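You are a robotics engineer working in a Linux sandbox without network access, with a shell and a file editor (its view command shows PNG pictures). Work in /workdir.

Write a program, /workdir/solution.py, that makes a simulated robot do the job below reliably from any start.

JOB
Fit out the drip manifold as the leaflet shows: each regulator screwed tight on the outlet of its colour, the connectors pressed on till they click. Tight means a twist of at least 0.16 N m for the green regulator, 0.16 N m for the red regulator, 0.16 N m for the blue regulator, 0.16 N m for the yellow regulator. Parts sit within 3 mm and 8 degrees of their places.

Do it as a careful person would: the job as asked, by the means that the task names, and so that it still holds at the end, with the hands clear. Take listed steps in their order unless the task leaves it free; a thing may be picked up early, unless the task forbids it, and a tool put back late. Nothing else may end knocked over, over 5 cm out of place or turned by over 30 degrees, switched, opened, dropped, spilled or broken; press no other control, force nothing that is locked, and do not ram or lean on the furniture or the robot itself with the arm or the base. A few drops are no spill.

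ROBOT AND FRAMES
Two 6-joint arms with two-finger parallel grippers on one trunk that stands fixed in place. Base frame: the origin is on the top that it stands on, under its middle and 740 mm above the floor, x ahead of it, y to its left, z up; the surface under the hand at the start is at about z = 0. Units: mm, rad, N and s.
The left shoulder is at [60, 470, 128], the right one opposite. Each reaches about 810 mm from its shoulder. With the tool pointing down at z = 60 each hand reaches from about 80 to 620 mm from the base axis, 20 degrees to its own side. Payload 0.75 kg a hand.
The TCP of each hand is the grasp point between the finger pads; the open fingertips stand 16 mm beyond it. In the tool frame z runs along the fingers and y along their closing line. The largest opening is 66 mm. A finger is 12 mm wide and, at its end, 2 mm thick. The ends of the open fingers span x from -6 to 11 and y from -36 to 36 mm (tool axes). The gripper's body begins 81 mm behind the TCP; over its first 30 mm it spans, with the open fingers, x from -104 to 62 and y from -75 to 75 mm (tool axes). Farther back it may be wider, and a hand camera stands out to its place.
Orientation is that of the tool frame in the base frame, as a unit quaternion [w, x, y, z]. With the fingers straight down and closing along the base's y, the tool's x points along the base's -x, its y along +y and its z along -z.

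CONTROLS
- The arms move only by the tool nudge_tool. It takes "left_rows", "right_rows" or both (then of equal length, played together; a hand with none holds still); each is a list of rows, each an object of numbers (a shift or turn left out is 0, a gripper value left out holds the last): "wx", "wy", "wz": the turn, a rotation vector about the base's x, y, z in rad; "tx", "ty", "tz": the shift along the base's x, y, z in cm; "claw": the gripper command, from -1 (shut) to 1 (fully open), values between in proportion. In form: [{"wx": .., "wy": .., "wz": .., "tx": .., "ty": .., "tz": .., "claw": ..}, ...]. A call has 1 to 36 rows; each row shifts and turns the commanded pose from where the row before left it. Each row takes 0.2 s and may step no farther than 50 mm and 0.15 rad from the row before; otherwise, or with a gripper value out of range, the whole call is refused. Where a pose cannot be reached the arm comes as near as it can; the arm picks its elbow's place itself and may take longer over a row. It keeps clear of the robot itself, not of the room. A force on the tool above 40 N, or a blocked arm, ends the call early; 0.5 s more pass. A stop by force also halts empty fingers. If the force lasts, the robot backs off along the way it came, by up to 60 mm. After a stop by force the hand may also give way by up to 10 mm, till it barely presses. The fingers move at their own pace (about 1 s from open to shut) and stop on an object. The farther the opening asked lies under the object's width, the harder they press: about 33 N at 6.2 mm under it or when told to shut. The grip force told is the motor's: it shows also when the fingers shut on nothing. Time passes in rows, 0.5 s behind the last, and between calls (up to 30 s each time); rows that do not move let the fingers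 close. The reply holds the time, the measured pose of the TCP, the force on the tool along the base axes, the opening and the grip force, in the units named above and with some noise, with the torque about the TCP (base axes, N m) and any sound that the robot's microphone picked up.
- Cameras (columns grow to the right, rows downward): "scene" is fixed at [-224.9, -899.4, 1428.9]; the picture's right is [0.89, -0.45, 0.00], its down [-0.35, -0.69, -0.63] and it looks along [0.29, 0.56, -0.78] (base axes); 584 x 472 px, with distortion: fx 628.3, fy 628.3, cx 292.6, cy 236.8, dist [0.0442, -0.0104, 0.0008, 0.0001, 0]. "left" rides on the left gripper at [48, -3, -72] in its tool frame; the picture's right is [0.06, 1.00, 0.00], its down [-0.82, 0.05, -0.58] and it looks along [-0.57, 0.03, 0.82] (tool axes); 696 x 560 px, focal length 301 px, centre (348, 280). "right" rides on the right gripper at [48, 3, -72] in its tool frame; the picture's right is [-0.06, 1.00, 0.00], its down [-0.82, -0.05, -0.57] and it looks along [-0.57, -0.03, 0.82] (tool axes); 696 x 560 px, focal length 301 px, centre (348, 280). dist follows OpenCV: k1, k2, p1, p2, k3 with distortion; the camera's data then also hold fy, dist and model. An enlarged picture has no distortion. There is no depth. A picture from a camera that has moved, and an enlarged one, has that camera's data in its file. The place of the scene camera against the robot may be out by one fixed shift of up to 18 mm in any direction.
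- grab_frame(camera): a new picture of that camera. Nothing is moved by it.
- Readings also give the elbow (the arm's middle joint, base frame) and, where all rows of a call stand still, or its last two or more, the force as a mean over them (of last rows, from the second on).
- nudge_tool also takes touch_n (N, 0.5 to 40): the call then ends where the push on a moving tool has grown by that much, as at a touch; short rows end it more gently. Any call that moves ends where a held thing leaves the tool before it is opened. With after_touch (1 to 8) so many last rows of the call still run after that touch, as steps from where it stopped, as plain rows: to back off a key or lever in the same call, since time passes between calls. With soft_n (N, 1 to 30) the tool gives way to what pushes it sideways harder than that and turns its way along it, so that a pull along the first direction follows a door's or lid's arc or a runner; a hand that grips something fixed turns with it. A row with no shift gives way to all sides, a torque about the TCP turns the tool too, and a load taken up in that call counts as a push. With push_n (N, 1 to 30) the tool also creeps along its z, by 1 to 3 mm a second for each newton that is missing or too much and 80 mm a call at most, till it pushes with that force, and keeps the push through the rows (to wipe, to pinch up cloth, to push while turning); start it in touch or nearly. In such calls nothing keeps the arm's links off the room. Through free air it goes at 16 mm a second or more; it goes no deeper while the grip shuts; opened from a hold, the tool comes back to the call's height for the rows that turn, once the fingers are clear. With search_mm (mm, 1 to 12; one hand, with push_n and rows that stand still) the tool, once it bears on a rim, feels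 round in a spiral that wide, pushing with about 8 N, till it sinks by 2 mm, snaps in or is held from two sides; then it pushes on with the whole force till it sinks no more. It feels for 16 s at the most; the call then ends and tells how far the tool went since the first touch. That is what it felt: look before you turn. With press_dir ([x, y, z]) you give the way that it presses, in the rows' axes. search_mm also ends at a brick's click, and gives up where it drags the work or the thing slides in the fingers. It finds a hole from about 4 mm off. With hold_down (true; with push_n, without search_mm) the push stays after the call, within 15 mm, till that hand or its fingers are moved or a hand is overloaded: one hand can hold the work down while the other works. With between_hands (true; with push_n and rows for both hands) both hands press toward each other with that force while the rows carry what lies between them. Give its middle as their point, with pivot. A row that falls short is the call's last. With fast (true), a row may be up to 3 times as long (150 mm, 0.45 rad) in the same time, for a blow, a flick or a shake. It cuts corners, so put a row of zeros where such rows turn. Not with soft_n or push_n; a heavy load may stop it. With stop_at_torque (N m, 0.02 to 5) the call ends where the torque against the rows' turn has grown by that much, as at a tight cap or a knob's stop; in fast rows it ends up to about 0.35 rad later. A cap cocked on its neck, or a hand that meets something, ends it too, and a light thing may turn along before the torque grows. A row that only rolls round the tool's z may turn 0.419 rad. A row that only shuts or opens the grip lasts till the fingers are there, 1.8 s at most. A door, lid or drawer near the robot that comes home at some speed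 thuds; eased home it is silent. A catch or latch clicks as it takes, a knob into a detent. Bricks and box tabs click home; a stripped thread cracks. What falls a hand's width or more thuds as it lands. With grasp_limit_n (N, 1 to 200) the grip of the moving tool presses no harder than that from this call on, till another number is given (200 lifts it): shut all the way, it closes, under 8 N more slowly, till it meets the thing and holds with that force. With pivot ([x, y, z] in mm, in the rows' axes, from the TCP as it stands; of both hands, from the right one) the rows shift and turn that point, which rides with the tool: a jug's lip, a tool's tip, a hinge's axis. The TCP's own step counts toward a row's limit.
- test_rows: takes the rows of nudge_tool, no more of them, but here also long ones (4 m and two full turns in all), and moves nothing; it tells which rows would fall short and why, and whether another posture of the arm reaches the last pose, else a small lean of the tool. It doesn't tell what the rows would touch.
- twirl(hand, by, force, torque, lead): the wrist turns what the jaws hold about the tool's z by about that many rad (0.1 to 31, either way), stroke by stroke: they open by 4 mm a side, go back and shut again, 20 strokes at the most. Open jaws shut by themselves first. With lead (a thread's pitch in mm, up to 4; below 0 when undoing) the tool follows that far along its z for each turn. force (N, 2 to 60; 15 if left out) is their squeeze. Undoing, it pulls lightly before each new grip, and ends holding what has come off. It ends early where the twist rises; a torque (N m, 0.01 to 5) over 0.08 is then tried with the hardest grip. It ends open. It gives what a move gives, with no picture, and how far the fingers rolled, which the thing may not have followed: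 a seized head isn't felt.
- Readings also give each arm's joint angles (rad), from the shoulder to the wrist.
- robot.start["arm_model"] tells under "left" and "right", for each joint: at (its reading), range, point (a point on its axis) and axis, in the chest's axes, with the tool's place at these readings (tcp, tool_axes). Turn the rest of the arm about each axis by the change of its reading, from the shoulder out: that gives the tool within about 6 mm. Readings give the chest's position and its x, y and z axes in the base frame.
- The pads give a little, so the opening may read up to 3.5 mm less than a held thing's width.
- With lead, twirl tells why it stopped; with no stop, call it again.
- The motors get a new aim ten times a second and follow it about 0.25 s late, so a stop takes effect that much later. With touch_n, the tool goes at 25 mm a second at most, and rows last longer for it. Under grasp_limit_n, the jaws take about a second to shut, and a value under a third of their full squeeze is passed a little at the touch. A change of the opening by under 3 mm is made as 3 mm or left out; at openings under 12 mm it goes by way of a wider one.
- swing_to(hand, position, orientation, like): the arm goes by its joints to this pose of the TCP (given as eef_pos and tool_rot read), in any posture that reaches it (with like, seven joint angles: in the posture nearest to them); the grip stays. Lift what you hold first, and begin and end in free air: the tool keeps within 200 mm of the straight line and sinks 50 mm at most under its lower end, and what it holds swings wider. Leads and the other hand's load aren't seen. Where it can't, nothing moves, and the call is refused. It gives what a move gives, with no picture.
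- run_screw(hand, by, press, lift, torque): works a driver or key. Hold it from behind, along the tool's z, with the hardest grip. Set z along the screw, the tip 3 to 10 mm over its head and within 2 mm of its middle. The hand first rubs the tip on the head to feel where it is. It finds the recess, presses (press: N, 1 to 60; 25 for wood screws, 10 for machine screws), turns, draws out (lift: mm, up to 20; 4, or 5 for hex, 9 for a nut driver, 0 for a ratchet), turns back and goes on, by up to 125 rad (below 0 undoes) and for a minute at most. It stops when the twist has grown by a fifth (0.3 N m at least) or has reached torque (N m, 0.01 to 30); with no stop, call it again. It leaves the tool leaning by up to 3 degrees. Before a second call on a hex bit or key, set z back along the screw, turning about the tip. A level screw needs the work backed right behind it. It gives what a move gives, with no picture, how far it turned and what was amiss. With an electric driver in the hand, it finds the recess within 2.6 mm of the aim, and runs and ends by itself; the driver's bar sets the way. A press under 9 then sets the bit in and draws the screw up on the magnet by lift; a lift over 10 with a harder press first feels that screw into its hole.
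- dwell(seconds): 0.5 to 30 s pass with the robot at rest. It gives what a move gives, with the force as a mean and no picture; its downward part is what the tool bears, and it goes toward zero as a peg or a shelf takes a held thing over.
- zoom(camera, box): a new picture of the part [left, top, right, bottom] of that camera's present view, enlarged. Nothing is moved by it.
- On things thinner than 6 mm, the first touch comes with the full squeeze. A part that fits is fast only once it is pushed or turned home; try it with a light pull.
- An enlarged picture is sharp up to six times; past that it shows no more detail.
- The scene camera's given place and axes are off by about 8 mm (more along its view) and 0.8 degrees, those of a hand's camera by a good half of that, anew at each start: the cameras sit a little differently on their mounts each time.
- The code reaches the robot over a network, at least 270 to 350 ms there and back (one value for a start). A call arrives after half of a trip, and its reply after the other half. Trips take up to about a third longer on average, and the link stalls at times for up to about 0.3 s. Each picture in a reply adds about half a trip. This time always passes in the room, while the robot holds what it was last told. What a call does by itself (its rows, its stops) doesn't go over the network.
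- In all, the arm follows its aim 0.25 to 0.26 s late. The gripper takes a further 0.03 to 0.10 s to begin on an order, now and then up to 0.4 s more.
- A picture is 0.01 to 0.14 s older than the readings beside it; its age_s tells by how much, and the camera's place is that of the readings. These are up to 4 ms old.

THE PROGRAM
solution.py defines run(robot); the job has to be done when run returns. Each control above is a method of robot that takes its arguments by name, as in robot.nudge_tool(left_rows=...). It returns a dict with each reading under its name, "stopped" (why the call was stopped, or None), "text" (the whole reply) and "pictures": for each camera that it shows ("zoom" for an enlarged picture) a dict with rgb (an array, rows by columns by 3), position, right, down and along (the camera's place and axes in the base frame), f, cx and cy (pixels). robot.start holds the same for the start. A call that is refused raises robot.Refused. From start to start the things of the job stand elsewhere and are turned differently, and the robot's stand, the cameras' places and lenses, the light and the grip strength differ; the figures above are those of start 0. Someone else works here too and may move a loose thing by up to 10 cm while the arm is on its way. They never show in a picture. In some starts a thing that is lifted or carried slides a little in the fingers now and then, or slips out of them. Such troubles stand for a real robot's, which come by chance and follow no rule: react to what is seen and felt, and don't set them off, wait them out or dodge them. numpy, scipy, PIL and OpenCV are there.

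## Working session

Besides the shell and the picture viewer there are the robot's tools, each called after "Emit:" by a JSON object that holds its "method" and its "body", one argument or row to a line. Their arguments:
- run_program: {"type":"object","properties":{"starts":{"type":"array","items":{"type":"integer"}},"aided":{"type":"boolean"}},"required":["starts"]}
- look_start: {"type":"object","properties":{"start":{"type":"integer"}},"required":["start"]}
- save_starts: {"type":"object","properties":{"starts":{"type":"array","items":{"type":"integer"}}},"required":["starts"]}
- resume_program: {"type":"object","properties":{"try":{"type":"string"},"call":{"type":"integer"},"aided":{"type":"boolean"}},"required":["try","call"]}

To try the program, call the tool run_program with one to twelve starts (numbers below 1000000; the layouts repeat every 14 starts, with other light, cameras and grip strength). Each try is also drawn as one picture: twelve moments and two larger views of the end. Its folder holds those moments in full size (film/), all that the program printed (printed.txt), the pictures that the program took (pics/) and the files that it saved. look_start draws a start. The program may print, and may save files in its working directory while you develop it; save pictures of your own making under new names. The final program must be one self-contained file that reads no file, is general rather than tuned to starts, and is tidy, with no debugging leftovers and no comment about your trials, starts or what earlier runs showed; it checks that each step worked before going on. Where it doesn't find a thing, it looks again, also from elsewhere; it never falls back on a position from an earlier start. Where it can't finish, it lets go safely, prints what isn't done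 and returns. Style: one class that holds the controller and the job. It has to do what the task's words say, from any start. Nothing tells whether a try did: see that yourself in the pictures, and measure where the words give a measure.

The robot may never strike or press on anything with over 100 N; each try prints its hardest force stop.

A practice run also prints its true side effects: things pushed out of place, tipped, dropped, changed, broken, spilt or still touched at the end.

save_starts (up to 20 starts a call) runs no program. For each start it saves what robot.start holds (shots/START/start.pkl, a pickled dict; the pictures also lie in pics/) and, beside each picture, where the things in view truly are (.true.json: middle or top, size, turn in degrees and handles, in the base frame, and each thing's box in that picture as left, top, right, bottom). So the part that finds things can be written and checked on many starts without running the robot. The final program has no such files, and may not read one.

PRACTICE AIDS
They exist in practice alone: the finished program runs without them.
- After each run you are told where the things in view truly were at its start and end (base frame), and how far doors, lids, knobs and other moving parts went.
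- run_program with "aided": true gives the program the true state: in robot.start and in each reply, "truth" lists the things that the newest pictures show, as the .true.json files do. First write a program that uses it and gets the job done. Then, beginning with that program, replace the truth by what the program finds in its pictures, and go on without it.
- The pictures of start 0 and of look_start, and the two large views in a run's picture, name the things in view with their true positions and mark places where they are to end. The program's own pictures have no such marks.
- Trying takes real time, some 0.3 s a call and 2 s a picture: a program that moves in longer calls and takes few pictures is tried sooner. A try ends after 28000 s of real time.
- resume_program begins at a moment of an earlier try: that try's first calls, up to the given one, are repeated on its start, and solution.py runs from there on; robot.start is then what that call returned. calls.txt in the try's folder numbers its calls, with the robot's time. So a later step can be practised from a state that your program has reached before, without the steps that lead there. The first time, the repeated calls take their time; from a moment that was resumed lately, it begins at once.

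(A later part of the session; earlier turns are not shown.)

```bash
cd /workdir; sed -n 416,520p src/c_est.py; cat src/d_move.py
```

```text
        """Where the picture shows neither the fingers nor any known thing."""
        camera = self.camera(view)
        tool, free = camera.tool, np.zeros(view.size[::-1], np.float32)
        free[3:int(0.62 * view.size[1]), 3:-3] = 1
        hulls = [self.silhouette(camera, solid, solid.shape.rows, 2.5) for solid in self.solids(tool, view.hand)]
        frame = self.pose(self.manifold)
        labels = [(outlet + LABEL - [11, 32, 0], outlet + LABEL + [11, 32, 1]) for outlet in OUTLETS]
        for low, high in [PIPE] + labels:
            box = np.array(np.meshgrid(*zip(low, high))).reshape(3, -1).T
            hulls.append(hull_pixels(camera, frame.origin + box @ frame.axes.T))
        for side in (1, -1):
            corners = (FINGER_CORNERS + [0, view.gap / 2, 0]) * [1, side, 1]
            hulls.append(hull_pixels(camera, tool.origin + corners @ tool.axes.T))
        for hull in hulls:
            cv2.fillConvexPoly(free, hull, 0)
        return free

    def ground(self, view, place, radius):
        """The height of what a thing stands on, and how doubtful that is."""
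        frame = self.pose(self.manifold)
        x, y, _ = (place - frame.origin) @ frame.axes
        if PLATE[0][0] < x < PLATE[1][0] and PLATE[0][1] < y < PLATE[1][1]:
            return BOARD + PLATE[1][2], 4.0
        ring = np.r_[place[:2], BOARD / 2] + radius * circle(24)
        wood = sample(self.masks(view)["wood"].astype(np.float32), project(self.camera(view), ring[None])[0])
        return (BOARD if wood.mean() > 0.3 else 0.0), (0.1 if abs(wood.mean() - 0.45) > 0.35 else 3.0)

    def missing(self):
        return [part for part in self.parts if not part.known]

    def silhouette(self, camera, solid, rows, margin=0.0):
        """The pixels round a body of these (radius, height) rows at a solid's pose."""
        rings = [circle(12) * (radius + margin) + UP * z for radius, z in rows[:, :2]]
        return hull_pixels(camera, solid.origin + np.concatenate(rings) @ solid.axes.T)

    def colour_of(self, view, regulator):
        """The colour that a regulator shows most of, its nipple with the red ring aside."""
        camera, pose, rows = self.camera(view), self.pose(regulator), regulator.shape.rows
        body = np.zeros(view.size[::-1], np.uint8)
        cv2.fillConvexPoly(body, self.silhouette(camera, pose, rows[rows[:, 0] > 10]), 1)
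        cv2.fillConvexPoly(body, self.silhouette(camera, pose, rows[rows[:, 1] > 55], 2), 0)
        return max(COLOURS, key=lambda colour: self.masks(view)[colour][body > 0].sum())

    def try_patch(self, view, part, pixel, free):
        """See whether a patch is this part, standing or lying, and make sure in an enlarged picture."""
        camera, before = self.camera(view), (self.state, self.cov)
        height, radius = part.shape.height, part.shape.radius
        floor, doubt = self.ground(view, cast(camera, pixel[None], BOARD + radius)[0], radius + 14)
        foot = cast(camera, pixel[None], floor + 0.6 * height)[0] - 0.6 * height * UP
        centre = cast(camera, pixel[None], floor + radius)[0]
        lying = [(centre - 0.6 * height * way, between(UP, way)) for way in circle(16)]

        def fits(picture):
            self.state, self.cov = before
            self.put(part, foot, EYE, [7, 7, doubt, 0.001, 0.001, 0.001])
            self.fit_from(picture, part, lying, [7, 7, 1 + doubt, 0.015, 0.015, 0.2], 0.2)
            axis = project(camera, np.linspace(self.middle(part, 0), self.middle(part, 1), 9))[0]
            self.log('   patch', part.kind, part.colour, pixel, '%.2f %.2f' % (part.match, sample(free, axis[None]).mean()), self.pose(part).origin, self.pose(part).axes[:, 2], doubt)
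            return (part.match > FOUND_MATCH and sample(free, axis[None]).mean() > 0.75
                    and (part.kind != "regulator" or self.colour_of(view, part) == part.colour))

        if not (fits(view) and fits(self.picture(view.hand, self.middle(part), 3.0))):
            self.state, self.cov = before
            part.known = False

    def find_parts(self, view):
        """Try the picture's unexplained patches for the missing parts whose colours they show."""
        camera, free = self.camera(view), self.unexplained(view)
        per_mm = camera.f / camera.eye[2]
        for pixel in busy_pixels(view.image, free, 27 * per_mm)[:20]:
            x, y, _ = cast(camera, pixel[None], BOARD)[0] - self.chest
            if not (20 < x < 540 and abs(y) < 520 and np.hypot(x, y) > POLE):
                continue
            window = pixel + per_mm * np.mgrid[-20:21, -20:21].T
            shown = {colour: sample(mask * free, window).sum() for colour, mask in self.masks(view).items()}
            sorts = {(part.kind, part.colour): part for part in self.missing()}
            for part in sorted(sorts.values(), key=lambda part: -shown[part.colour]):
                if shown[part.colour] > 25 and sample(free, pixel[None, None]):
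                    self.try_patch(view, part, pixel, free)
                    if part.known:
                        free = self.unexplained(view)

    def middle(self, part, share=0.5):
        pose = self.pose(part)
        return pose.origin + pose.axes[:, 2] * share * part.shape.height

    def take_stock(self, view):
        """Fit all that the picture shows, forget loose parts that are gone, and look for the missing."""
        self.fit(view, self.landmarks())
        for part in self.parts:
            if part.outlet is None and not part.hand and part.shown > 0.4 and part.match < 0.25:
                part.known &= project(self.camera(view), self.middle(part))[0][1] > 0.62 * view.size[1]
        if self.missing():
            self.find_parts(view)


    # ---- moving ----

    def nudge(self, hand, rows, **options):
        """Play rows, keeping track of the orientation told; tells why they stopped short, if so."""
        arm = self.arms[hand]
        try:
            self.now = self.robot.nudge_tool(**{hand + "_rows": rows}, **options)
        except self.robot.Refused as refusal:
            raise Mishap("a move was refused (%s)" % refusal) from refusal
        for step in rows:
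            arm.told = turn([step.get(key, 0.0) for key in ("wx", "wy", "wz")]) @ arm.told
        if self.now["stopped"] or length(rotvec(arm.told @ self.reading(hand)[1].T)) > 0.2:
            arm.told = self.reading(hand)[1]
        if arm.held and "snap" in (self.now.get("heard") or ""):
            arm.held.clicked = True
        return self.now["stopped"]

    def play(self, hand, rows):
        for first in range(0, len(rows), 36):
            if self.nudge(hand, rows[first:first + 36]):
                raise Mishap(self.now["stopped"].split(";")[0])

    def posture(self, hand, origin, axes):
        """What the arm has to read for the tool truly to be at this pose, and how much that strains it."""
        model = self.arms[hand].model
        joints = self.reading(hand)[2]
        for _ in range(30):
            chain = forward(model, joints, self.chest)
            bend, shift, _ = self.bend(hand, chain)
            position, rot = (origin - shift) @ bend, bend.T @ axes
            error = np.r_[(position - chain.tcp) / 200, rotvec(rot @ chain.rot.T)]
            if length(error) < 2e-3:
                break
            rates = np.r_[np.cross(chain.axes, chain.tcp - chain.points).T / 200, chain.axes.T]
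            step = np.linalg.solve(rates.T @ rates + 0.002 * np.eye(6), rates.T @ error)
            joints = joints + step * min(1, 0.5 / abs(step).max())
        joints[-1] = (joints[-1] + np.pi) % (2 * np.pi) - np.pi
        low, high = np.array(model["range"])[JOINTS].T
        low[3:5], high[3] = (-1.7, 0.4), 1.7      # a straight wrist would swing the forearm round
        overturned = np.maximum(np.maximum(low - joints, joints - high) + 0.2, 0).sum()
        stretch = length(position - WRIST * rot[:, 2] - self.chest - model["point"][1])
        return Record(position=position, rot=rot, joints=joints, stretch=stretch,
                      strain=max(stretch - STRETCH, 0) + 100 * (overturned + length(error)))

    def glide(self, hand, poses, pace=30.0, opening=None):
        """Move the tool through these true poses, by so many mm a row."""
        position, rot, _ = self.reading(hand)
        rows = []
        for pose in poses:
            goal = self.posture(hand, *pose)
            shift, spin = goal.position - position, rotvec(goal.rot @ rot.T)
            count = int(max(length(shift) / pace, length(spin) / 0.14)) + 1
            rows += [row(shift / count, spin / count)] * count
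            position, rot = goal.position, goal.rot
        if opening is not None:
            rows[0] = dict(rows[0], claw=claw(opening))
        self.play(hand, rows)

    def rolled(self, hand):
        """The reading of the wrist's last joint, counted about the tool's z."""
        _, rot, joints = self.reading(hand)
        return joints[-1] * np.sign(forward(self.arms[hand].model, joints, self.chest).axes[-1] @ rot[:, 2])

    def roll_rows(self, hand, angle, step=0.145, lead=0.0):
        """Rows that turn the wrist's last joint alone, and follow a thread of this pitch."""
        count, axis = int(abs(angle) / step) + 1, self.arms[hand].told[:, 2]
        return [row(axis * angle / count * lead / (2 * np.pi), axis * angle / count)] * count

    def set_opening(self, hand, opening, **options):
        self.nudge(hand, [{"claw": claw(opening)}], **options)

    def miss(self, hand, point, goal):
        """From a point that rides on the tool to its goal."""
        tool = self.tool(hand)
        return goal - tool.origin - tool.axes @ point

    def bears(self, hand):
        """Whether the tool bore on something as it last sank."""
        pushes = self.arms[hand].pushes
        return self.now[hand + "_contact_force"][2] > np.median(pushes[-40:]) + TOUCH

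    def sink(self, hand, point, goal, axes, step):
        """Bring a point on the tool straight over its goal and a step down.

        It never goes up, for the joints have play and the tool would jump.
        """
        above = -self.miss(hand, point, goal)[2]
        step = np.clip(step, 0, max(above + 0.5, 0))
        self.glide(hand, [(goal + UP * (above - step) - axes @ point, axes)], max(3, step / 3))
        self.arms[hand].pushes.append(self.now[hand + "_contact_force"][2])

    def approach(self, hand, point, goal, axes, share):
        self.sink(hand, point, goal, axes, share * (-self.miss(hand, point, goal)[2] - 1))

    def close_in(self, hand, point, goal, axes, aside):
        """Sink toward the goal till the point is just over it, and no farther off than aside."""
        for _ in range(8):
            miss = self.miss(hand, point, goal)
            if length(miss[:2]) < aside and miss[2] > -8 or self.bears(hand):
                return
            self.approach(hand, point, goal, axes, 0.4)

    def lower(self, hand, point, goal, axes, step=5.0):
        """Sink the point to its goal, or till the tool bears on something; tells how far it is short."""
        for _ in range(16):
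            if self.miss(hand, point, goal)[2] > -0.7 or self.bears(hand):
                break
            self.sink(hand, point, goal, axes, step)
        return -self.miss(hand, point, goal)[2]

    def rise(self, hand, height):
        """Go straight up till the TCP is at about this height, drawing in where the arm is too short."""
        tool = self.tool(hand)
        for extra in (10, 3):
            if self.tool(hand).origin[2] < height - 6:
                goal = np.r_[tool.origin[:2], height + extra]
                midway = (self.tool(hand).origin + goal) / 2
                self.glide(hand, [(self.within_reach(hand, place, tool.axes), tool.axes)
                                  for place in (midway, goal)], 15)

    def within_reach(self, hand, place, axes):
        """The place, or else the nearest one at its height that the arm reaches."""
        inward = self.chest + self.arms[hand].model["point"][1] - place
        excess = self.posture(hand, place, axes).stretch - STRETCH - 10
        return place + unit(inward * [1, 1, 0]) * 1.1 * max(excess, 0)

    def obstacles(self, but=None):
        """Upright cylinders (x, y, radius, top) round all that stands on the table."""
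        cylinders = [(*self.chest[:2], POLE, 70.0)]
        for solid in self.solids():
            if solid.thing is not but:
                tilt = length(solid.axes[:2, 2])
                for height in np.linspace(0, solid.shape.height, 2 + int(4 * tilt)):
                    centre = solid.origin + solid.axes[:, 2] * height
                    cylinders.append((*centre[:2], solid.shape.radius, centre[2] + solid.shape.radius * tilt))
        if self.manifold.known:
            frame = self.pose(self.manifold)
            for y in np.linspace(-170, 170, 18):
                for x, radius, top in ((0, 24, 62), (-45, 17, 19), (30, 17, 19)):
                    centre = frame.origin + frame.axes @ [x, y, top]
                    cylinders.append((*centre[:2], radius, centre[2]))
        return np.array(cylinders)

    def clearance(self, origin, axes, opening, but=None):
        """How far the gripper would stay from everything, there and on its way down to there."""
        fingers = [(x, side * (opening / 2 + 2 + 0.46 * up), TIP - up) for side in (1, -1)
                   for up in (0, 10, 20, 35, 50, 70) for x in (-2 - 0.37 * up, 3, 9 + 0.19 * up)]
        body = origin + GRIPPER_BODY @ axes.T
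        points = np.r_[origin + np.array(fingers) @ axes.T, body]
        cylinders = np.r_[self.obstacles(but), [(*self.chest[:2], 35.0, 1000.0)]]
        aside = np.linalg.norm(points[:, None, :2] - cylinders[:, :2], axis=2) - cylinders[:, 2]
        return min(np.maximum(aside, points[:, 2:] - cylinders[:, 3]).min(), body[:, 2].min() - BOARD + 4,
                   self.pose(self.manifold).origin[0] + BEYOND - body[:, 0].max())

    def easiest(self, options, opening, but=None):
        """Of these ways to bring a point on the tool to a goal, the one with most room and least strain."""
        best = None
        for option in sorted(options, key=lambda option: option.cost):
            if best and best.merit >= 20 - option.cost:
                break
            origin = option.goal - option.axes @ option.point
            option.room = min(self.clearance(origin, option.axes, opening, but), 20)
            option.merit = option.room - option.cost
            if best is None or option.merit > best.merit:
                strain = max(self.posture(option.hand, origin + up * UP, option.axes).strain for up in (0, 40))
                option.room, option.merit = option.room - strain, option.merit - strain
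                best = option if best is None or option.merit > best.merit else best
        return best

    def overhang(self, hand):
        """How far the fingers, or what they hold, reach from the TCP."""
        held = self.arms[hand].held
        return max(TIP, length(self.tool(hand).origin - self.pose(held).origin) if held else 0)

    def travel(self, hand, origin, axes, opening=None):
        """Go up, across above all that is in the way, and down to this pose."""
        here, arm = self.tool(hand), self.arms[hand]
        cylinders, way = self.obstacles(), origin[:2] - here.origin[:2]
        along = np.clip((cylinders[:, :2] - here.origin[:2]) @ way / max(way @ way, 1), 0, 1)
        aside = np.linalg.norm(here.origin[:2] + along[:, None] * way - cylinders[:, :2], axis=1) - cylinders[:, 2]
        breadth = 45 if max(here.axes[2, 2], axes[2, 2]) < -0.95 else 140
        top = max(BOARD + SHAPES["regulator"].height, (cylinders[:, 3] - 1.5 * np.maximum(aside - breadth, 0)).max())
        height = top + self.overhang(hand) + 22
        self.rise(hand, height)
        poses = [(self.within_reach(hand, np.r_[origin[:2], max(origin[2], height)], axes), axes)]
        joints = np.array([self.reading(hand)[2], self.posture(hand, *poses[0]).joints])
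        if abs(joints[1] - joints[0]).max() > 1.8:
            midway = (self.tool(hand).origin + poses[0][0]) / 2
            poses.insert(0, (midway, forward(arm.model, joints.mean(0), self.chest).rot))
        self.glide(hand, poses, 30 if arm.held else 45, opening)
        if length(poses[-1][0] - origin) > 3:
            self.glide(hand, [(origin, axes)], 15)

    def park(self, hand):
        place = np.array([230.0, 380.0 * HANDS[hand], 220.0])
        if length(self.tool(hand).origin - place) > 60:
            self.travel(hand, place, downward(0))

    def go_and_look(self, hand, x, y, z, yaw):
        """Take the hand to a viewpoint, given for the left one and mirrored for the right."""
        self.park(OTHER[hand])
        self.travel(hand, np.array([x, y * HANDS[hand], z], float), downward(yaw * HANDS[hand]), 66)
        return self.picture(hand)

    def survey(self):
        """Calibrate both arms on the manifold, and find the parts."""
        sightings = []
        for hand in HANDS:
            calibrated, found = False, 0
            for viewpoint in MANIFOLD_VIEWS:
                view = self.go_and_look(hand, *viewpoint)
                calibrated = calibrated or self.calibrate_mount(view)
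                marks = self.find_marks(view)
                if marks and (not sightings or marks.colours == sightings[0].colours):
                    sightings.append(marks)
                    found += 1
                if found >= 3 and calibrated:
                    break
            if not (found and calibrated):
                raise Unfinished("the %s hand's camera doesn't find the manifold" % hand)
        self.fit_marks(sightings)
        for marks in sightings:
            self.fit(marks.view, [self.manifold])
        for hand in reversed(HANDS):
            for viewpoint in TABLE_VIEWS:
                self.take_stock(self.go_and_look(hand, *viewpoint))
        return True

    def inspect_outlet(self, hand, part, index):
        """Look for a part on an outlet, at any height from home to barely on."""
        kind = KINDS[part.kind]
        heights = np.linspace(kind.seat, kind.mouth, 5)
        poses = [(self.outlet(index) + height * UP, EYE) for height in heights]
        return self.inspect(hand, part, poses, [1, 1, 2, 0.03, 0.03, 0.001])

    def search(self, part):
        """Look for a missing part where it was last, and then farther and farther from there."""
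        part.searches += 1
        last = self.pose(part).origin
        index = min(range(len(OUTLETS)), key=lambda index: length(self.outlet(index) - last))
        spots = [last[:2] - [30, 0]] + sorted(SEARCH_SPOTS, key=lambda spot: length(spot - last[:2]))
        for number, (x, y) in enumerate(spots):
            hand = "left" if y > 0 else "right"
            self.take_stock(self.go_and_look(hand, np.clip(x, 140, 410), np.clip(abs(y), 110, 400), 230, 0))
            if not part.known and number < 3 and length((self.outlet(index) - last)[:2]) < 50:
                self.put(part, self.outlet(index) + KINDS[part.kind].rest * UP, EYE, [1, 1, 2, 0.03, 0.03, 0.001])
                part.known = self.is_next(part, index) and self.inspect_outlet(hand, part, index)
            if part.known:
                return
```

```bash
cd /workdir; cat src/e_job.py
```

```text
    # ---- taking a part ----

    def stands(self, part):
        return self.pose(part).axes[2, 2] > 0.85

    def overreach(self, hand, part, index):
        """Above 0 where an outlet is too far for this hand, and nearer to the other."""
        kind = KINDS[part.kind]
        wrist = self.outlet(index) + (kind.mouth + kind.tips + TIP + WRIST + 25) * UP - self.chest
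        own, other = (length(wrist - self.arms[side].model["point"][1]) for side in (hand, OTHER[hand]))
        return own - max(STRETCH, other)

    def grips(self, hand, part):
        """The ways to grip a part: along its axis or, where it lies, best leaning toward its top."""
        kind, pose = KINDS[part.kind], self.pose(part)
        axis = pose.axes[:, 2]
        if self.stands(part):
            point = np.array([kind.offset, 0, TIP + kind.tips])
            return [Record(hand=hand, point=point, goal=pose.origin, cost=3 * abs(yaw),
                           axes=between(UP, axis) @ downward(yaw)) for yaw in YAWS]
        point = np.array([3.0, 0, TIP - part.shape.radius / 2])
        goal, heading = pose.origin + max(kind.tips, 7) * axis, np.arctan2(axis[1], axis[0])
        return [Record(hand=hand, point=point, goal=goal, cost=cost,
                       axes=turn(lean * unit(np.cross(UP, axis))) @ downward(heading + yaw))
                for lean, yaw, cost in ((LEAN, 0, 0), (0, 0, 15), (0, np.pi, 16))]

    def best_grip(self, part, index):
        """The easiest grip on a part, by the nearer hand unless only the other reaches the outlet."""
        options = []
        for hand, side in HANDS.items():
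            for option in self.grips(hand, part):
                option.cost += 6 * (self.overreach(hand, part, index) > 0) - side * self.outlet(index)[1] / 100
                options.append(option)
        return self.easiest(options, KINDS[part.kind].width + 22, part)

    def same_grip(self, grip, part):
        """That grip, on the part as it is now believed to be."""
        return min(self.grips(grip.hand, part), key=lambda option: length(option.axes - grip.axes))

    def level_with(self, part, grip):
        """The goal of a grip, raised till the fingertips are level with the top of the part."""
        pose = self.pose(part)
        top = pose.origin[2] + max(0, part.shape.height * pose.axes[2, 2]) + part.shape.radius * length(pose.axes[:2, 2])
        return grip.goal + UP * (top - (grip.goal + grip.axes @ (TIP * UP - grip.point))[2])

    def make_out(self, hand, part):
        """Fit a loose part in an enlarged picture; one that lies is tried either way round."""
        pose = self.pose(part)
        if self.stands(part):
            seen = self.inspect(hand, part)
        else:
            reverse = self.middle(part, 1), pose.axes @ POINTING_DOWN
            seen = self.inspect(hand, part, [reverse], [2, 2, 1, 0.04, 0.04, 0.05], favour=0)
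        if not seen:
            part.known = False
            raise Mishap("the %s isn't where it was" % part.kind)

    def hover(self, part, index):
        """Bring a hand over a part till a look from there bears out the grip chosen; gives that."""
        opening = KINDS[part.kind].width + 22
        for _ in range(3):
            grip = self.best_grip(part, index)
            if grip.room < -10:
                raise Unfinished("the hands can't get at the %s" % part.kind)
            self.park(OTHER[grip.hand])
            self.travel(grip.hand, self.level_with(part, grip) + 32 * UP - grip.axes @ grip.point, grip.axes, opening)
            self.doubt(part, [2, 2, 0, 0, 0, 0])
            self.take_stock(self.picture(grip.hand))
            if part.match < GOOD_MATCH or not self.stands(part):
                self.make_out(grip.hand, part)
            same = self.same_grip(grip, part)
            room = self.clearance(same.goal - same.axes @ same.point, same.axes, opening, part)
            if length(same.goal - grip.goal) < 15 and length(same.axes - grip.axes) < 0.4 and room > min(8, grip.room - 3):
                return same
        raise Mishap("the %s doesn't stay put" % part.kind)

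    def pick(self, part, index):
        """Come down round a part and grip it."""
        grip = self.hover(part, index)
        hand = grip.hand
        self.approach(hand, grip.point, self.level_with(part, grip), grip.axes, 0.55)
        self.doubt(part, [0.5, 0.5, 0, 0, 0, 0])
        self.make_out(hand, part)
        grip, before = self.same_grip(grip, part), grip
        if length(grip.axes - before.axes) > 0.4:
            raise Mishap("the %s lies otherwise than it seemed" % part.kind)
        level = self.level_with(part, grip)
        self.close_in(hand, grip.point, level, grip.axes, 3)
        if level[2] > grip.goal[2] + 15:
            self.lower(hand, grip.point, grip.goal + 10 * UP, grip.axes, 12)
        self.close_in(hand, grip.point, grip.goal, grip.axes, 1.0)
        if self.lower(hand, grip.point, grip.goal, grip.axes) > 3:
            raise Mishap("the fingers don't get down to the %s" % part.kind)
        self.grasp(hand, part)

    def shut(self, hand, part, squeeze):
        """Shut the fingers on a part; tells whether they stop at about its width."""
        width = KINDS[part.kind].width
        for _ in range(3):
            self.set_opening(hand, 0, grasp_limit_n=squeeze)
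            if self.gap(hand) < width + 4:
                break
        return 0.6 * width < self.gap(hand) < width + 4

    def grasp(self, hand, part):
        arm, pose = self.arms[hand], self.pose(part)
        if not self.shut(hand, part, KINDS[part.kind].squeeze):
            part.known = False
            raise Mishap("the fingers don't hold the %s" % part.kind)
        tool = self.tool(hand)
        centred = pose.origin - tool.axes[:, 1] * ((pose.origin - tool.origin) @ tool.axes[:, 1])
        part.hand, arm.held, arm.tries = hand, part, 0
        self.put(part, centred, pose.axes, [1, 0.7, 1, 0.02, 0.03, 0.001])

    # ---- carrying it ----

    def check_hold(self, hand, doubt):
        """See how the held part sits in the fingers now: it may have slid or tipped."""
        part, tool = self.arms[hand].held, self.tool(hand)
        if self.gap(hand) < 6:
            raise Mishap("the %s has left the fingers" % part.kind)
        pose, pads = self.pose(part), tool.origin + 0.8 * TIP * tool.axes[:, 2]
        tips = [turn(angle * tool.axes[:, 1]) for angle in (0, 0.15, -0.15, 0.3, -0.3, 0.5, -0.5)]
        poses = [(pads + tip @ (pose.origin - pads) - slide * UP, tip @ pose.axes)
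                 for tip in tips for slide in (-5, 0, 4, 8, 13)]
        self.doubt(part, doubt * np.array([0.7, 0.2, 0.7, 0.005, 0.02, 0]))
        self.inspect(hand, part, poses, [2, 0.7, 2, 0.03, 0.07, 0.001])

    def carried(self, hand, axes, way):
        """The held part's foot in the tool's frame, and the nearest orientation that points it this way.

        A collar needn't be quite upright where that takes a great lean: it falls flat by itself.
        """
        part = self.arms[hand].held
        lean = rotvec(between(axes @ self.tool(hand).axes.T @ self.pose(part).axes[:, 2], way))
        if part.kind == "collar" and way is UP and length(lean) > 0.45:
            lean = 0.45 * unit(lean)
        return self.state[part.slot][:3].copy(), turn(lean) @ axes

    def slant(self, hand):
        """The angle between the held part's axis and the tool's."""
        return np.arccos(np.clip(-self.tool(hand).axes[:, 2] @ self.pose(self.arms[hand].held).axes[:, 2], -1, 1))

    def line_up(self, hand, goal, base, way, aside):
        """Bring the held part's foot just over the goal, which each look may correct."""
        point, axes = self.carried(hand, base, way)
        self.travel(hand, goal() + 32 * UP - axes @ point, axes)
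        for doubt, share in ((1.5, 0.5), (0.5, 0)):
            slant = self.slant(hand)
            self.check_hold(hand, doubt)
            if abs(self.slant(hand) - slant) > 0.2:
                raise Mishap("the %s has tipped in the fingers" % self.arms[hand].held.kind)
            point, axes = self.carried(hand, base, way)
            if share:
                self.approach(hand, point, goal(), axes, share)
        self.close_in(hand, point, goal(), axes, aside)
        return point, axes

    def release(self, hand):
        """Count the held part as being left where it is."""
        part = self.arms[hand].held
        pose = self.pose(part)
        part.hand = self.arms[hand].held = None
        self.put(part, pose.origin, pose.axes, [1, 1, 1.5, 0.03, 0.03, 0.001])

    def withdraw(self, hand, part):
        """Open the fingers and lift them off the part."""
        self.set_opening(hand, KINDS[part.kind].width + 24)
        self.rise(hand, self.middle(part, 1)[2] + part.shape.radius * (not self.stands(part)) + TIP + 15)

    def set_down(self, hand):
        """Stand the held part on the table where both hands reach it; or, where it is held crosswise,
        lay it down so that it can be taken with a lean."""
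        part, side = self.arms[hand].held, HANDS[hand]
        if self.slant(hand) < np.pi / 2 - LEAN + 0.25:
            way, height, across = UP, 0.0, (0, 30, -30, 60, -60, 130 * side, 200 * side)
        else:
            way, height, across = -side * EYE[1], part.shape.radius, (230 * side, 290 * side, 350 * side)
        options = []
        for yaw in YAWS:
            point, axes = self.carried(hand, downward(yaw), way)
            options += [Record(hand=hand, point=point, axes=axes, base=downward(yaw), cost=3 * abs(yaw) + number,
                               goal=np.array([self.pose(self.manifold).origin[0] - 138, y, height]))
                        for number, y in enumerate(across)]
        spot = self.easiest(options, KINDS[part.kind].width + 24)
        self.park(OTHER[hand])
        point, axes = self.line_up(hand, lambda: spot.goal, spot.base, way, 4)
        self.lower(hand, point, spot.goal - UP, axes, 4)
        self.release(hand)
        self.put(part, np.r_[self.pose(part).origin[:2], height], between(UP, way),
                 [1.5, 1.5, 0.5, 0.001, 0.001, 0.001] if way is UP else [4, 2, 1, 0.04, 0.04, 0.1])
        self.withdraw(hand, part)
        self.make_out(hand, part)

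    # ---- fitting it ----

    def offset(self, part, index):
        """How far a part is beside an outlet's axis and above its seat there, and its tilt."""
        pose = self.pose(part)
        offset = pose.origin - self.outlet(index)
        return length(offset[:2]), offset[2] - KINDS[part.kind].seat, np.arccos(min(1, pose.axes[2, 2]))

    def is_on(self, part, index, leeway):
        aside, above, tilt = self.offset(part, index)
        return aside < 3.5 and -4 < above < leeway and tilt < 0.17

    def is_next(self, part, index):
        """Whether this outlet is ready for the part."""
        fitted = sum(other.outlet == index for other in self.parts)
        colour = KINDS[part.kind].colour or self.outlet_colours[index]
        return part.outlet is None and fitted == list(KINDS).index(part.kind) and part.colour == colour

    def settle(self, part, index):
        """Count a part as fitted; from now on it rides on the manifold."""
        part.outlet = index
        self.put(part, self.outlet(index) + KINDS[part.kind].seat * UP, EYE, [0.6, 0.6, 0.7, 0.015, 0.015, 0.001])

    def centre_on(self, hand, part):
        """Set the open fingers square round a part that stands on an outlet."""
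        kind, tool = KINDS[part.kind], self.tool(hand)
        point, axes = np.array([0, 0, TIP + kind.tips]), between(tool.axes[:, 2], -UP) @ tool.axes
        foot = self.pose(part).origin
        for _ in range(4):
            miss = self.miss(hand, point, foot)
            if abs(miss[2]) > 4:
                self.glide(hand, [(foot - axes @ point, axes)], 4)
            elif length(miss[:2]) > 1.2 or length(self.tool(hand).axes[:2, 2]) > 0.025:
                self.sink(hand, point, foot, axes, 0)

    def stroke(self, hand, part, way):
        """Turn a regulator on (way 1) or off (-1) as far as the wrist goes; tells whether it got tight."""
        self.set_opening(hand, KINDS[part.kind].width + 14)
        self.play(hand, self.roll_rows(hand, -way * STROKE - self.rolled(hand)))
        self.doubt(self.manifold, [0.3, 0.3, 0, 0, 0, 0.002])
        self.doubt(part, [0.5, 0.5, 1.5, 0.01, 0.01, 0])
        self.inspect(hand, part)
        self.centre_on(hand, part)
        if not self.shut(hand, part, 10 if way > 0 else 200):
            raise Mishap("the fingers don't hold the regulator")
        if way < 0:
            self.play(hand, self.roll_rows(hand, -2 * STROKE, lead=PITCH))
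        elif self.nudge(hand, self.roll_rows(hand, 2 * STROKE - 0.4, lead=PITCH), stop_at_torque=SNUG):
            self.set_opening(hand, 0, grasp_limit_n=200)
            rows = self.roll_rows(hand, min(1.0, STROKE - self.rolled(hand)), 0.03, PITCH)
            return "torque" in (self.nudge(hand, rows, stop_at_torque=TIGHT) or "")
        return False

    def screw(self, hand, part, index):
        """Screw on a regulator that stands on its thread; one that jams too high is backed off."""
        turned = 0
        for _ in range(18):
            turned += 1
            if self.stroke(hand, part, 1):
                self.set_opening(hand, KINDS[part.kind].width + 14)
                self.inspect_outlet(hand, part, index)
                if self.is_on(part, index, KINDS[part.kind].leeway):
                    return True
                for _ in range(min(turned, 6)):
                    self.stroke(hand, part, -1)
                turned = 0
        return False

    def press(self, hand):
        """Push the held connector home; tells whether it has clicked."""
        part = self.arms[hand].held
        for force in (26, 30, 30):
            if not part.clicked:
                self.nudge(hand, [{"tz": 0.0}] * 8, push_n=force, press_dir=(-UP).tolist())
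        return part.clicked

    def fasten(self, hand, index):
        """Make fast the held part, which is on an outlet, let go and see that it sits."""
        part = self.arms[hand].held
        if part.kind == "connector" and not self.press(hand):
            raise Mishap("the connector doesn't click")
        if part.kind == "regulator":
            self.nudge(hand, [{"tz": -0.2}] * 4, touch_n=3)
        self.release(hand)
        fast = part.kind != "regulator" or self.screw(hand, part, index)
        self.withdraw(hand, part)
        seen = self.inspect_outlet(hand, part, index)
        self.log('RESULT', part.kind, index, np.array(self.offset(part, index)) * [1, 1, 57.3], '%.2f' % part.match, fast)
        if part.clicked or fast and (self.is_on(part, index, KINDS[part.kind].leeway) if seen else part.kind != "collar"):
            self.settle(part, index)
        else:
            part.known = seen
            raise Mishap("the %s doesn't sit on its outlet" % part.kind)

    def mount(self, hand, index):
        """Put the held part on an outlet."""
        kind = KINDS[self.arms[hand].held.kind]
        self.arms[hand].tries += 1
        self.park(OTHER[hand])
        point, axes = self.line_up(hand, lambda: self.outlet(index) + kind.mouth * UP, downward(0), UP, 0.8)
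        short = self.lower(hand, point, self.outlet(index) + kind.rest * UP, axes)
        self.log('lowered', short, self.miss(hand, point, self.outlet(index)))
        if short > (kind.mouth - kind.rest) / 2:
            raise Mishap("the %s doesn't go onto its outlet" % self.arms[hand].held.kind)
        self.fasten(hand, index)

    # ---- the job ----

    def choose(self, index):
        """The next part for this outlet: one in a hand, or else the nearest; the missing are sought first."""
        if not any(arm.held for arm in self.arms.values()):
            for part in self.parts:
                if not part.known and part.searches < 2:
                    self.search(part)
                if part.known:
                    part.searches = 0
        parts = [part for part in self.parts if part.known and self.is_next(part, index)]
        if not parts:
            raise Mishap("the part for it isn't to be found")
        return min(parts, key=lambda part: (not part.hand, length(self.pose(part).origin - self.outlet(index))))

    def advance(self, part, index):
        """Take a part one step nearer to sitting on its outlet."""
        kind = KINDS[part.kind]
        if not part.hand:
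            if part.clicked or part.kind in ("strainer", "collar") and self.is_on(part, index, kind.leeway):
                return self.settle(part, index)
            in_place = part.kind in ("regulator", "connector") and self.is_on(part, index, kind.rest - kind.seat + 4)
            self.pick(part, index)
            if in_place:
                return self.fasten(part.hand, index)
        if self.overreach(part.hand, part, index) > 0 or self.slant(part.hand) > 0.25 or self.arms[part.hand].tries > 1:
            return self.set_down(part.hand)
        return self.mount(part.hand, index)

    def recover(self):
        """After a mishap: see whether a held part is still held, and get the hands clear."""
        self.now = self.robot.dwell(seconds=1.5)
        for hand, arm in self.arms.items():
            part = arm.held
            if part and (self.gap(hand) < 6 or part.clicked):
                self.release(hand)
                part.known = part.clicked
            for _ in range(2):
                with suppress(Mishap):
                    if not arm.held and self.gap(hand) < 45:
                        self.set_opening(hand, 50)
                    self.rise(hand, 200)

    def persist(self, step, *arguments, tries=3):
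        """Repeat a step till it tells that it is done, recovering from each mishap."""
        reason = "it takes too many tries"
        for _ in range(tries):
            self.save('step_%d' % self.robot.n)
            try:
                if step(*arguments):
                    return
            except Mishap as mishap:
                reason = str(mishap)
                self.log('MISHAP', mishap)
                self.save('mishap_%d' % self.robot.n)
                self.recover()
        raise Unfinished(reason)

    def fit_next(self, index):
        """One step toward the next part being on this outlet; tells whether it now is."""
        part = self.choose(index)
        self.advance(part, index)
        return part.outlet is not None

    def clear(self, hand):
        """Set down what a hand still holds, and take it away from the work."""
        if self.arms[hand].held:
            self.set_down(hand)
        self.park(hand)
        return True

    def clear_hands(self):
        for hand in sorted(HANDS, key=lambda hand: not self.arms[hand].held):
            try:
                self.persist(self.clear, hand)
            except Unfinished as reason:
                print("Not done: clearing the %s hand: %s." % (hand, reason))
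                self.let_go(hand)

    def let_go(self, hand):
        """The last resort: lower a held part till it bears on something, and open the fingers."""
        if self.arms[hand].held:
            with suppress(Mishap):
                self.nudge(hand, [{"tz": -1.0}] * 30, touch_n=TOUCH)
                self.release(hand)
                self.set_opening(hand, 66)
                self.rise(hand, 200)

    def work(self):
        """Do the leaflet's steps in their order, each on all outlets, the inner ones first."""
        try:
            self.persist(self.survey)
        except Unfinished as reason:
            print("Nothing is done: %s." % reason)
            return
        outlets = sorted(range(len(OUTLETS)), key=lambda index: abs(self.outlet(index)[1] - self.chest[1]))
        for kind in KINDS:
            for index in list(outlets):
                try:
                    self.persist(self.fit_next, index, tries=10)
                except Unfinished as reason:
                    print("Not done: the %s outlet, from its %s on: %s." % (self.outlet_colours[index], kind, reason))
                    outlets.remove(index)
                    self.clear_hands()
        self.clear_hands()
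```

```bash
cd /workdir; cat src/z_dev.py src/full.py src/exp.py dev/off.py dev/sub.py dev/lg.sh dev/t9.py; ls runs | tail -30; df -h /workdir | tail -1
```

```text
# ======== development harness ========
import os, pickle, time, sys
np.set_printoptions(precision=2, suppress=True, linewidth=170)
cv2.setNumThreads(1)


LOG = open('log.txt', 'a')


class Tap:
    def __init__(self, robot):
        self._r = robot; self.start = robot.start; self.Refused = robot.Refused; self.n = 0
        self._f = open('tape.pkl', 'wb'); self._dump('start', {}, robot.start)

    def _dump(self, name, kw, reply):
        slim = dict(reply) if isinstance(reply, dict) else reply
        if isinstance(slim, dict) and 'pictures' in slim:
            slim['pictures'] = {k: {**v, 'rgb': cv2.imencode('.png', v['rgb'], [cv2.IMWRITE_PNG_COMPRESSION, 1])[1]} for k, v in slim['pictures'].items()}
        pickle.dump((name, kw, slim), self._f); self._f.flush()

    def __getattr__(self, name):
        def call(**kw):
            self.n += 1
            try:
                reply = getattr(self._r, name)(**kw)
            except self.Refused as e:
                self._dump(name, kw, str(e)); print('REFUSED', self.n, name, e); raise
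            self._dump(name, kw, reply)
            return reply
        return call


class Dev(ManifoldFitter):
    OVERLAY = True
    def __init__(self, robot):
        pickle.dump(robot.start, open('start.pk', 'wb')); super().__init__(Tap(robot))

    def log(self, *a):
        print('[%d %.0f]' % (self.robot.n, self.now['t']), *a, file=LOG, flush=True)

    def fit(self, view, things):
        t = time.process_time(); contours = super().fit(view, things); t = time.process_time() - t
        if len(things) == 1 and things[0] is not self.manifold:
            self.log('   try', things[0].kind, things[0].colour, '%.2f' % things[0].match, self.pose(things[0]).origin)
        else:
            self.log('  fit', view.hand, ' '.join('%s%.2f' % (c.thing.kind[:3] if c.thing else 'fin', c.match) for c in contours), 'cpu %.2f' % t)
        if self.OVERLAY:
            cam = self.camera(view); im = view.__dict__.setdefault('drawn', view.rgb.copy())
            for c in contours:
                for u in self.edge_term(cam, c).pixels[::2]:
                    cv2.circle(im, tuple(np.round(u * 16).astype(int)), 12, (0, 255, 255) if c.match > GOOD_MATCH else (255, 0, 255), -1, cv2.LINE_AA, 4)
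            os.makedirs('ov', exist_ok=True); cv2.imwrite('ov/%04d.jpg' % self.robot.n, im[..., ::-1])
        return contours

    def save(self, name):
        pickle.dump((self.robot.n, {k: v for k, v in vars(self).items() if k != 'robot'}), open(name + '.ck', 'wb'))
        self.log('checkpoint', name)

    @classmethod
    def resume(cls, robot, path):
        self = cls.__new__(cls); n, d, start = (*pickle.load(open(path, 'rb')), None)[:3]; vars(self).update(d)
        if 'left_eef_pos' in robot.start: self.now = robot.start
        self.robot = Tap(robot); self.robot.n = n; open('first.txt', 'w').write(str(n))
        self.robot.start = pickle.load(open(os.path.dirname(path) + '/start.pk', 'rb')); pickle.dump(self.robot.start, open('start.pk', 'wb'))
        for p in self.parts: p.shape = SHAPES[p.kind]
        for p in self.robot.start['pictures'].values():
            if p['rgb'].ndim < 3: p['rgb'] = cv2.imdecode(p['rgb'], 1)
        return self

    def glide(self, hand, poses, pace=30.0, opening=None):
        a = poses[-1][0] - self.tool(hand).origin
        try:
            super().glide(hand, poses, pace, opening)
        finally:
            tool = self.tool(hand)
            self.log('    glide', hand[0], a, '->', poses[-1][0] - tool.origin, rotvec(poses[-1][1] @ tool.axes.T) * 57.3, 'F', self.now[hand + '_contact_force'], self.now['stopped'] or '')

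    def nudge(self, hand, rows, **kw):
        before = self.reading(hand); tool = self.tool(hand); rolled = self.rolled(hand)
        stop = super().nudge(hand, rows, **kw)
        extra = {k: v for k, v in self.now.items() if v and not k.startswith(('left', 'right', 'chest', 'text', 'pictures', 'stop')) and k != 't'}
        if extra or stop: self.log('  NOTE', extra, (stop or '')[:90])
        if kw.keys() & {'stop_at_torque', 'push_n', 'touch_n'} or (len(rows) > 3 and abs(rows[0].get('wz', 0)) > 0.02 and not rows[0].get('tx')):
            now = self.tool(hand)
            self.log('    nudge', hand[0], kw, 'roll %.2f>%.2f' % (rolled, self.rolled(hand)), 'moved', now.origin - tool.origin, 'tilt', now.axes[:2, 2] * 57.3,
                     'F', self.now[hand + '_contact_force'], 'T', self.now[hand + '_ft_torque'][2], 'gap', self.gap(hand))
        return stop

    def set_opening(self, hand, opening, **kw):
        super().set_opening(hand, opening, **kw)
        self.log('    grip', hand[0], opening, '->', self.gap(hand), self.now[hand + '_finger_force'])

    def check_hold(self, hand, doubt):
        p = self.arms[hand].held
        try:
            super().check_hold(hand, doubt)
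        finally:
            self.log('  hold', self.state[p.slot][:3], (self.tool(hand).axes.T @ self.pose(p).axes)[:2, 2] * 57.3, 'gap', self.gap(hand), '%.2f' % p.match)

    def best_grip(self, part, index):
        t = time.process_time(); g = super().best_grip(part, index)
        self.log('  best grip', g.hand, 'x', g.axes[:, 0], 'room %.1f cost %.1f cpu %.2f' % (g.room, g.cost, time.process_time() - t))
        return g

    def pick(self, part, index):
        self.log('PICK', part.kind, part.colour, self.pose(part).origin, self.pose(part).axes[:, 2], 'for', index)
        super().pick(part, index)
        self.log('  picked', part.hand, self.state[part.slot][:3], (self.tool(part.hand).axes.T @ self.pose(part).axes)[:2, 2] * 57.3)

    def mount(self, hand, index):
        self.log('MOUNT', hand, index, self.outlet(index))
        super().mount(hand, index)

    def set_down(self, hand):
        self.log('SET DOWN', hand, 'slant %.2f' % self.slant(hand))
        super().set_down(hand)

    def search(self, part):
        self.log('SEARCH', part.kind, part.colour, self.pose(part).origin)
        super().search(part)
        self.log('  searched', part.known, self.pose(part).origin, self.pose(part).axes[:, 2])

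    def centre_on(self, hand, part):
        index = min(range(4), key=lambda i: length(self.outlet(i) - self.pose(part).origin))
        self.log('  stroke', np.array(self.offset(part, index)) * [1, 1, 57.3], '%.2f' % part.match, 'miss', self.miss(hand, np.array([0, 0, TIP + 31]), self.pose(part).origin), self.tool(hand).axes[:2, 2] * 57.3)
        super().centre_on(hand, part)

    def report(self):
        for h in HANDS: print(h, self.state[self.arms[h].slot] * np.r_[[57.3] * 8, [1] * 6, [57.3] * 3, 1, 1, 1, [57.3] * 3])
        M = self.pose(self.manifold); print('manifold', M.origin, rotvec(M.axes), self.outlet_colours)
        for p in self.parts: print(p.kind, p.colour, p.known, (self.pose(p).origin - M.origin) @ M.axes + [280, 0, 9], '%.1f' % np.degrees(np.arccos(min(1, self.pose(p).axes[2, 2]))))

    def nearest(self, kind, place, colour=None):
        return min((p for p in self.parts if p.kind == kind and p.known and p.outlet is None and colour in (None, p.colour)), key=lambda p: length(self.pose(p).origin - place))


def run(robot):
    f = Dev(robot)
    try:
        f.work()
    finally:
        print('fitted', sum(p.outlet is not None for p in f.parts))


def run(robot):
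    start = int(os.getcwd().split('start')[-1])
    f = Dev(robot)
    f.survey()
    outlets = sorted(range(4), key=lambda index: abs(f.outlet(index)[1]))
    index = {11: 3, 12: 0, 13: outlets[0]}[start]
    for kind in KINDS:
        if start == 13 and kind == 'connector':
            reg = [p for p in f.parts if p.outlet == index and p.kind == 'regulator'][0]
            reg.outlet = None; f.put(reg, f.outlet(index) + 9.5 * UP, EYE, [.6, .6, .7, .015, .015, .001])
            f.pick(reg, index); hand = reg.hand; f.release(hand); f.set_opening(hand, 0, grasp_limit_n=200)
            for k in range(14):
                f.nudge(hand, f.roll_rows(hand, 0.05, 0.02), stop_at_torque=3)
                f.log('strip', f.rolled(hand), rotvec(f.arms[hand].told @ f.reading(hand)[1].T)[2], f.now[hand + '_ft_torque'], f.now.get('heard'))
            f.withdraw(hand, reg)
            break
        f.fit_outlet(index)
    print('fitted', sum(p.outlet is not None for p in f.parts))
"""Offline access: load the controller's code and replay pictures from a tape."""
import pickle, os, sys
sys.path.insert(0, '/workdir/dev')
os.makedirs('/tmp/off', exist_ok=True); os.chdir('/tmp/off')
exec(''.join(open('/workdir/src/' + f).read() for f in ('a_head.py', 'b_geom.py', 'c_est.py', 'd_move.py', 'e_job.py', 'z_dev.py')))
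from mont import mont
def tape(d, upto=10**9):
    d = d if d.startswith('/') else '/workdir/runs/' + d
    n = int(open(d + '/first.txt').read()) if os.path.exists(d + '/first.txt') else 0
    f = open(d + '/tape.pkl', 'rb'); out = {}
    while n <= upto:
        try: out[n] = pickle.load(f)
        except EOFError: break
        n += 1
    return out
def decoded(r):
    r = dict(r); r['pictures'] = {k: {**v, 'rgb': cv2.imdecode(v['rgb'], 1) if v['rgb'].ndim < 3 else v['rgb']} for k, v in r.get('pictures', {}).items()}
    return r
class Fake:
    def __init__(self, start): self.start = start; self.n = 0; self.reply = None
    def grab_frame(self, **k): return self.reply
    zoom = grab_frame
class Off(Dev):
    OVERLAY = False
    def __init__(self, start): ManifoldFitter.__init__(self, Fake(start))
    def log(self, *a):
        if getattr(self, 'verbose', 0): print(*a)
    def view(self, T, n):
        name, kw, r = T[n]
        self.now = next(T[k][2] for k in range(n, -1, -1) if k in T and isinstance(T[k][2], dict) and 'left_eef_pos' in T[k][2])
        self.robot.reply = decoded(r); self.robot.n = n
        return self.picture(kw['camera'], None if name == 'grab_frame' else np.array([280., 0, 60]))
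    def draw(self, view, contours, im=None):
        cam = self.camera(view); im = view.rgb.copy() if im is None else im
        for c in contours:
            for u in self.edge_term(cam, c).pixels:
                cv2.circle(im, tuple(np.round(u * 16).astype(int)), 10, (0, 255, 255) if getattr(c, 'match', 1) > GOOD_MATCH else (255, 0, 255), -1, cv2.LINE_AA, 4)
        return im
def load(run, name):
    import glob
    path = glob.glob('/workdir/runs/%s/%s.ck' % (run, name))[0]
    f = Off.__new__(Off); n, d = pickle.load(open(path, 'rb'))[:2]; vars(f).update(d)
    f.robot = Fake(pickle.load(open(os.path.dirname(path) + '/start.pk', 'rb'))); f.robot.n = n
    for p in f.parts: p.shape = SHAPES[p.kind]
    return f
def pics(T, hand=None):
    return [n for n, (name, kw, r) in T.items() if name in ('grab_frame', 'zoom') and hand in (None, kw['camera'])]
def before(run, n):
    import glob
    names = [os.path.basename(g)[:-3] for g in glob.glob('/workdir/runs/%s/*.ck' % run)]
    name = max((x for x in names if int(x.split('_')[-1]) <= n), key=lambda x: int(x.split('_')[-1]))
    f = load(run, name)
    if run.startswith('011'):
        for p in f.parts:
            if p.outlet is not None:
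                i, p.outlet = p.outlet, None; P = f.pose(p); p.outlet = i; f.put(p, P.origin, P.axes, [.6, .6, .7, .015, .015, .001])
    return f
_load = load
def load(run, name):
    f = _load(run, name)
    for p in f.parts + [f.manifold]:
        for k, v in dict(shown=0.0, searches=0, clicked=False).items(): vars(p).setdefault(k, v)
    for h, a in f.arms.items():
        vars(a).setdefault('told', f.reading(h)[1]); vars(a).setdefault('tries', 0); vars(a).setdefault('pushes', [0.0])
    return f
def sub(name, old, new):
    path='/workdir/src/'+name; s=open(path).read(); assert s.count(old)==1,(path,old,s.count(old)); open(path,'w').write(s.replace(old,new))
def swap(name, start, end, new):
    path='/workdir/src/'+name; s=open(path).read(); assert s.count(start)==1,(start,s.count(start)); i=s.index(start); j=s.index(end,i+1) if end else len(s); open(path,'w').write(s[:i]+new+s[j:])
#!/bin/bash
# usage: lg.sh run from to
awk -v a=$2 -v b=$3 '{n=substr($1,2)+0; if ($1 ~ /^\[/ && n>=a && n<=b) print}' /workdir/runs/$1/log.txt | grep -v -E "checkpoint|NOTE [a-z_]* \{'stops so far': '[^']*'\}$" | sed -e 's/  */ /g; s/\[ /[/g; s/ \]/]/g; s/ cpu [0-9.]*//' | cut -c1-${4:-170}
exec(open('/workdir/dev/off.py').read())
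cases=[tuple(map(int,a.split(':'))) for a in sys.argv[1:]]
ims=[];T={}
for s,n in cases:
    run=[os.path.basename(g) for g in sorted(__import__('glob').glob('/workdir/runs/*_start%d'%s))][-1]
    if s not in T: T={s:tape(run)}
    n=max(k for k in T[s] if k<=n and T[s][k][0]=='grab_frame')
    f=before(run,max(n,int(os.environ.get('CK',45))))
    for a in f.arms.values(): a.held=None
    for p in f.parts:
        if p.outlet is None: p.known=False; p.hand=None
    v=f.view(T[s],n); f.picture=lambda *a,**k:v
    f.log=lambda *a: print(s,n,*a) if 'patch' in a[0] else None
    t=time.time(); f.take_stock(v); print(s,n,'time %.1f'%(time.time()-t))
    im=f.draw(v,f.contours(v,[p for p in f.parts if p.outlet is None]))
    ims.append(im)
mont(ims,4,'/workdir/pics/a.png',480,cases)
004_start0
004_start2
004_start4
004_start7
005_start5
005_start8
006_start8
007_start0
008_start0
009_start0
010_start0
011_start1
011_start10
011_start3
011_start5
011_start6
011_start9
012_start11
012_start12
012_start13
013_start14
013_start15
013_start16
013_start17
013_start18
013_start19
013_start20
013_start21
013_start22
013_start23
/dev/vda        252G  6.6G   75G   9% /
```

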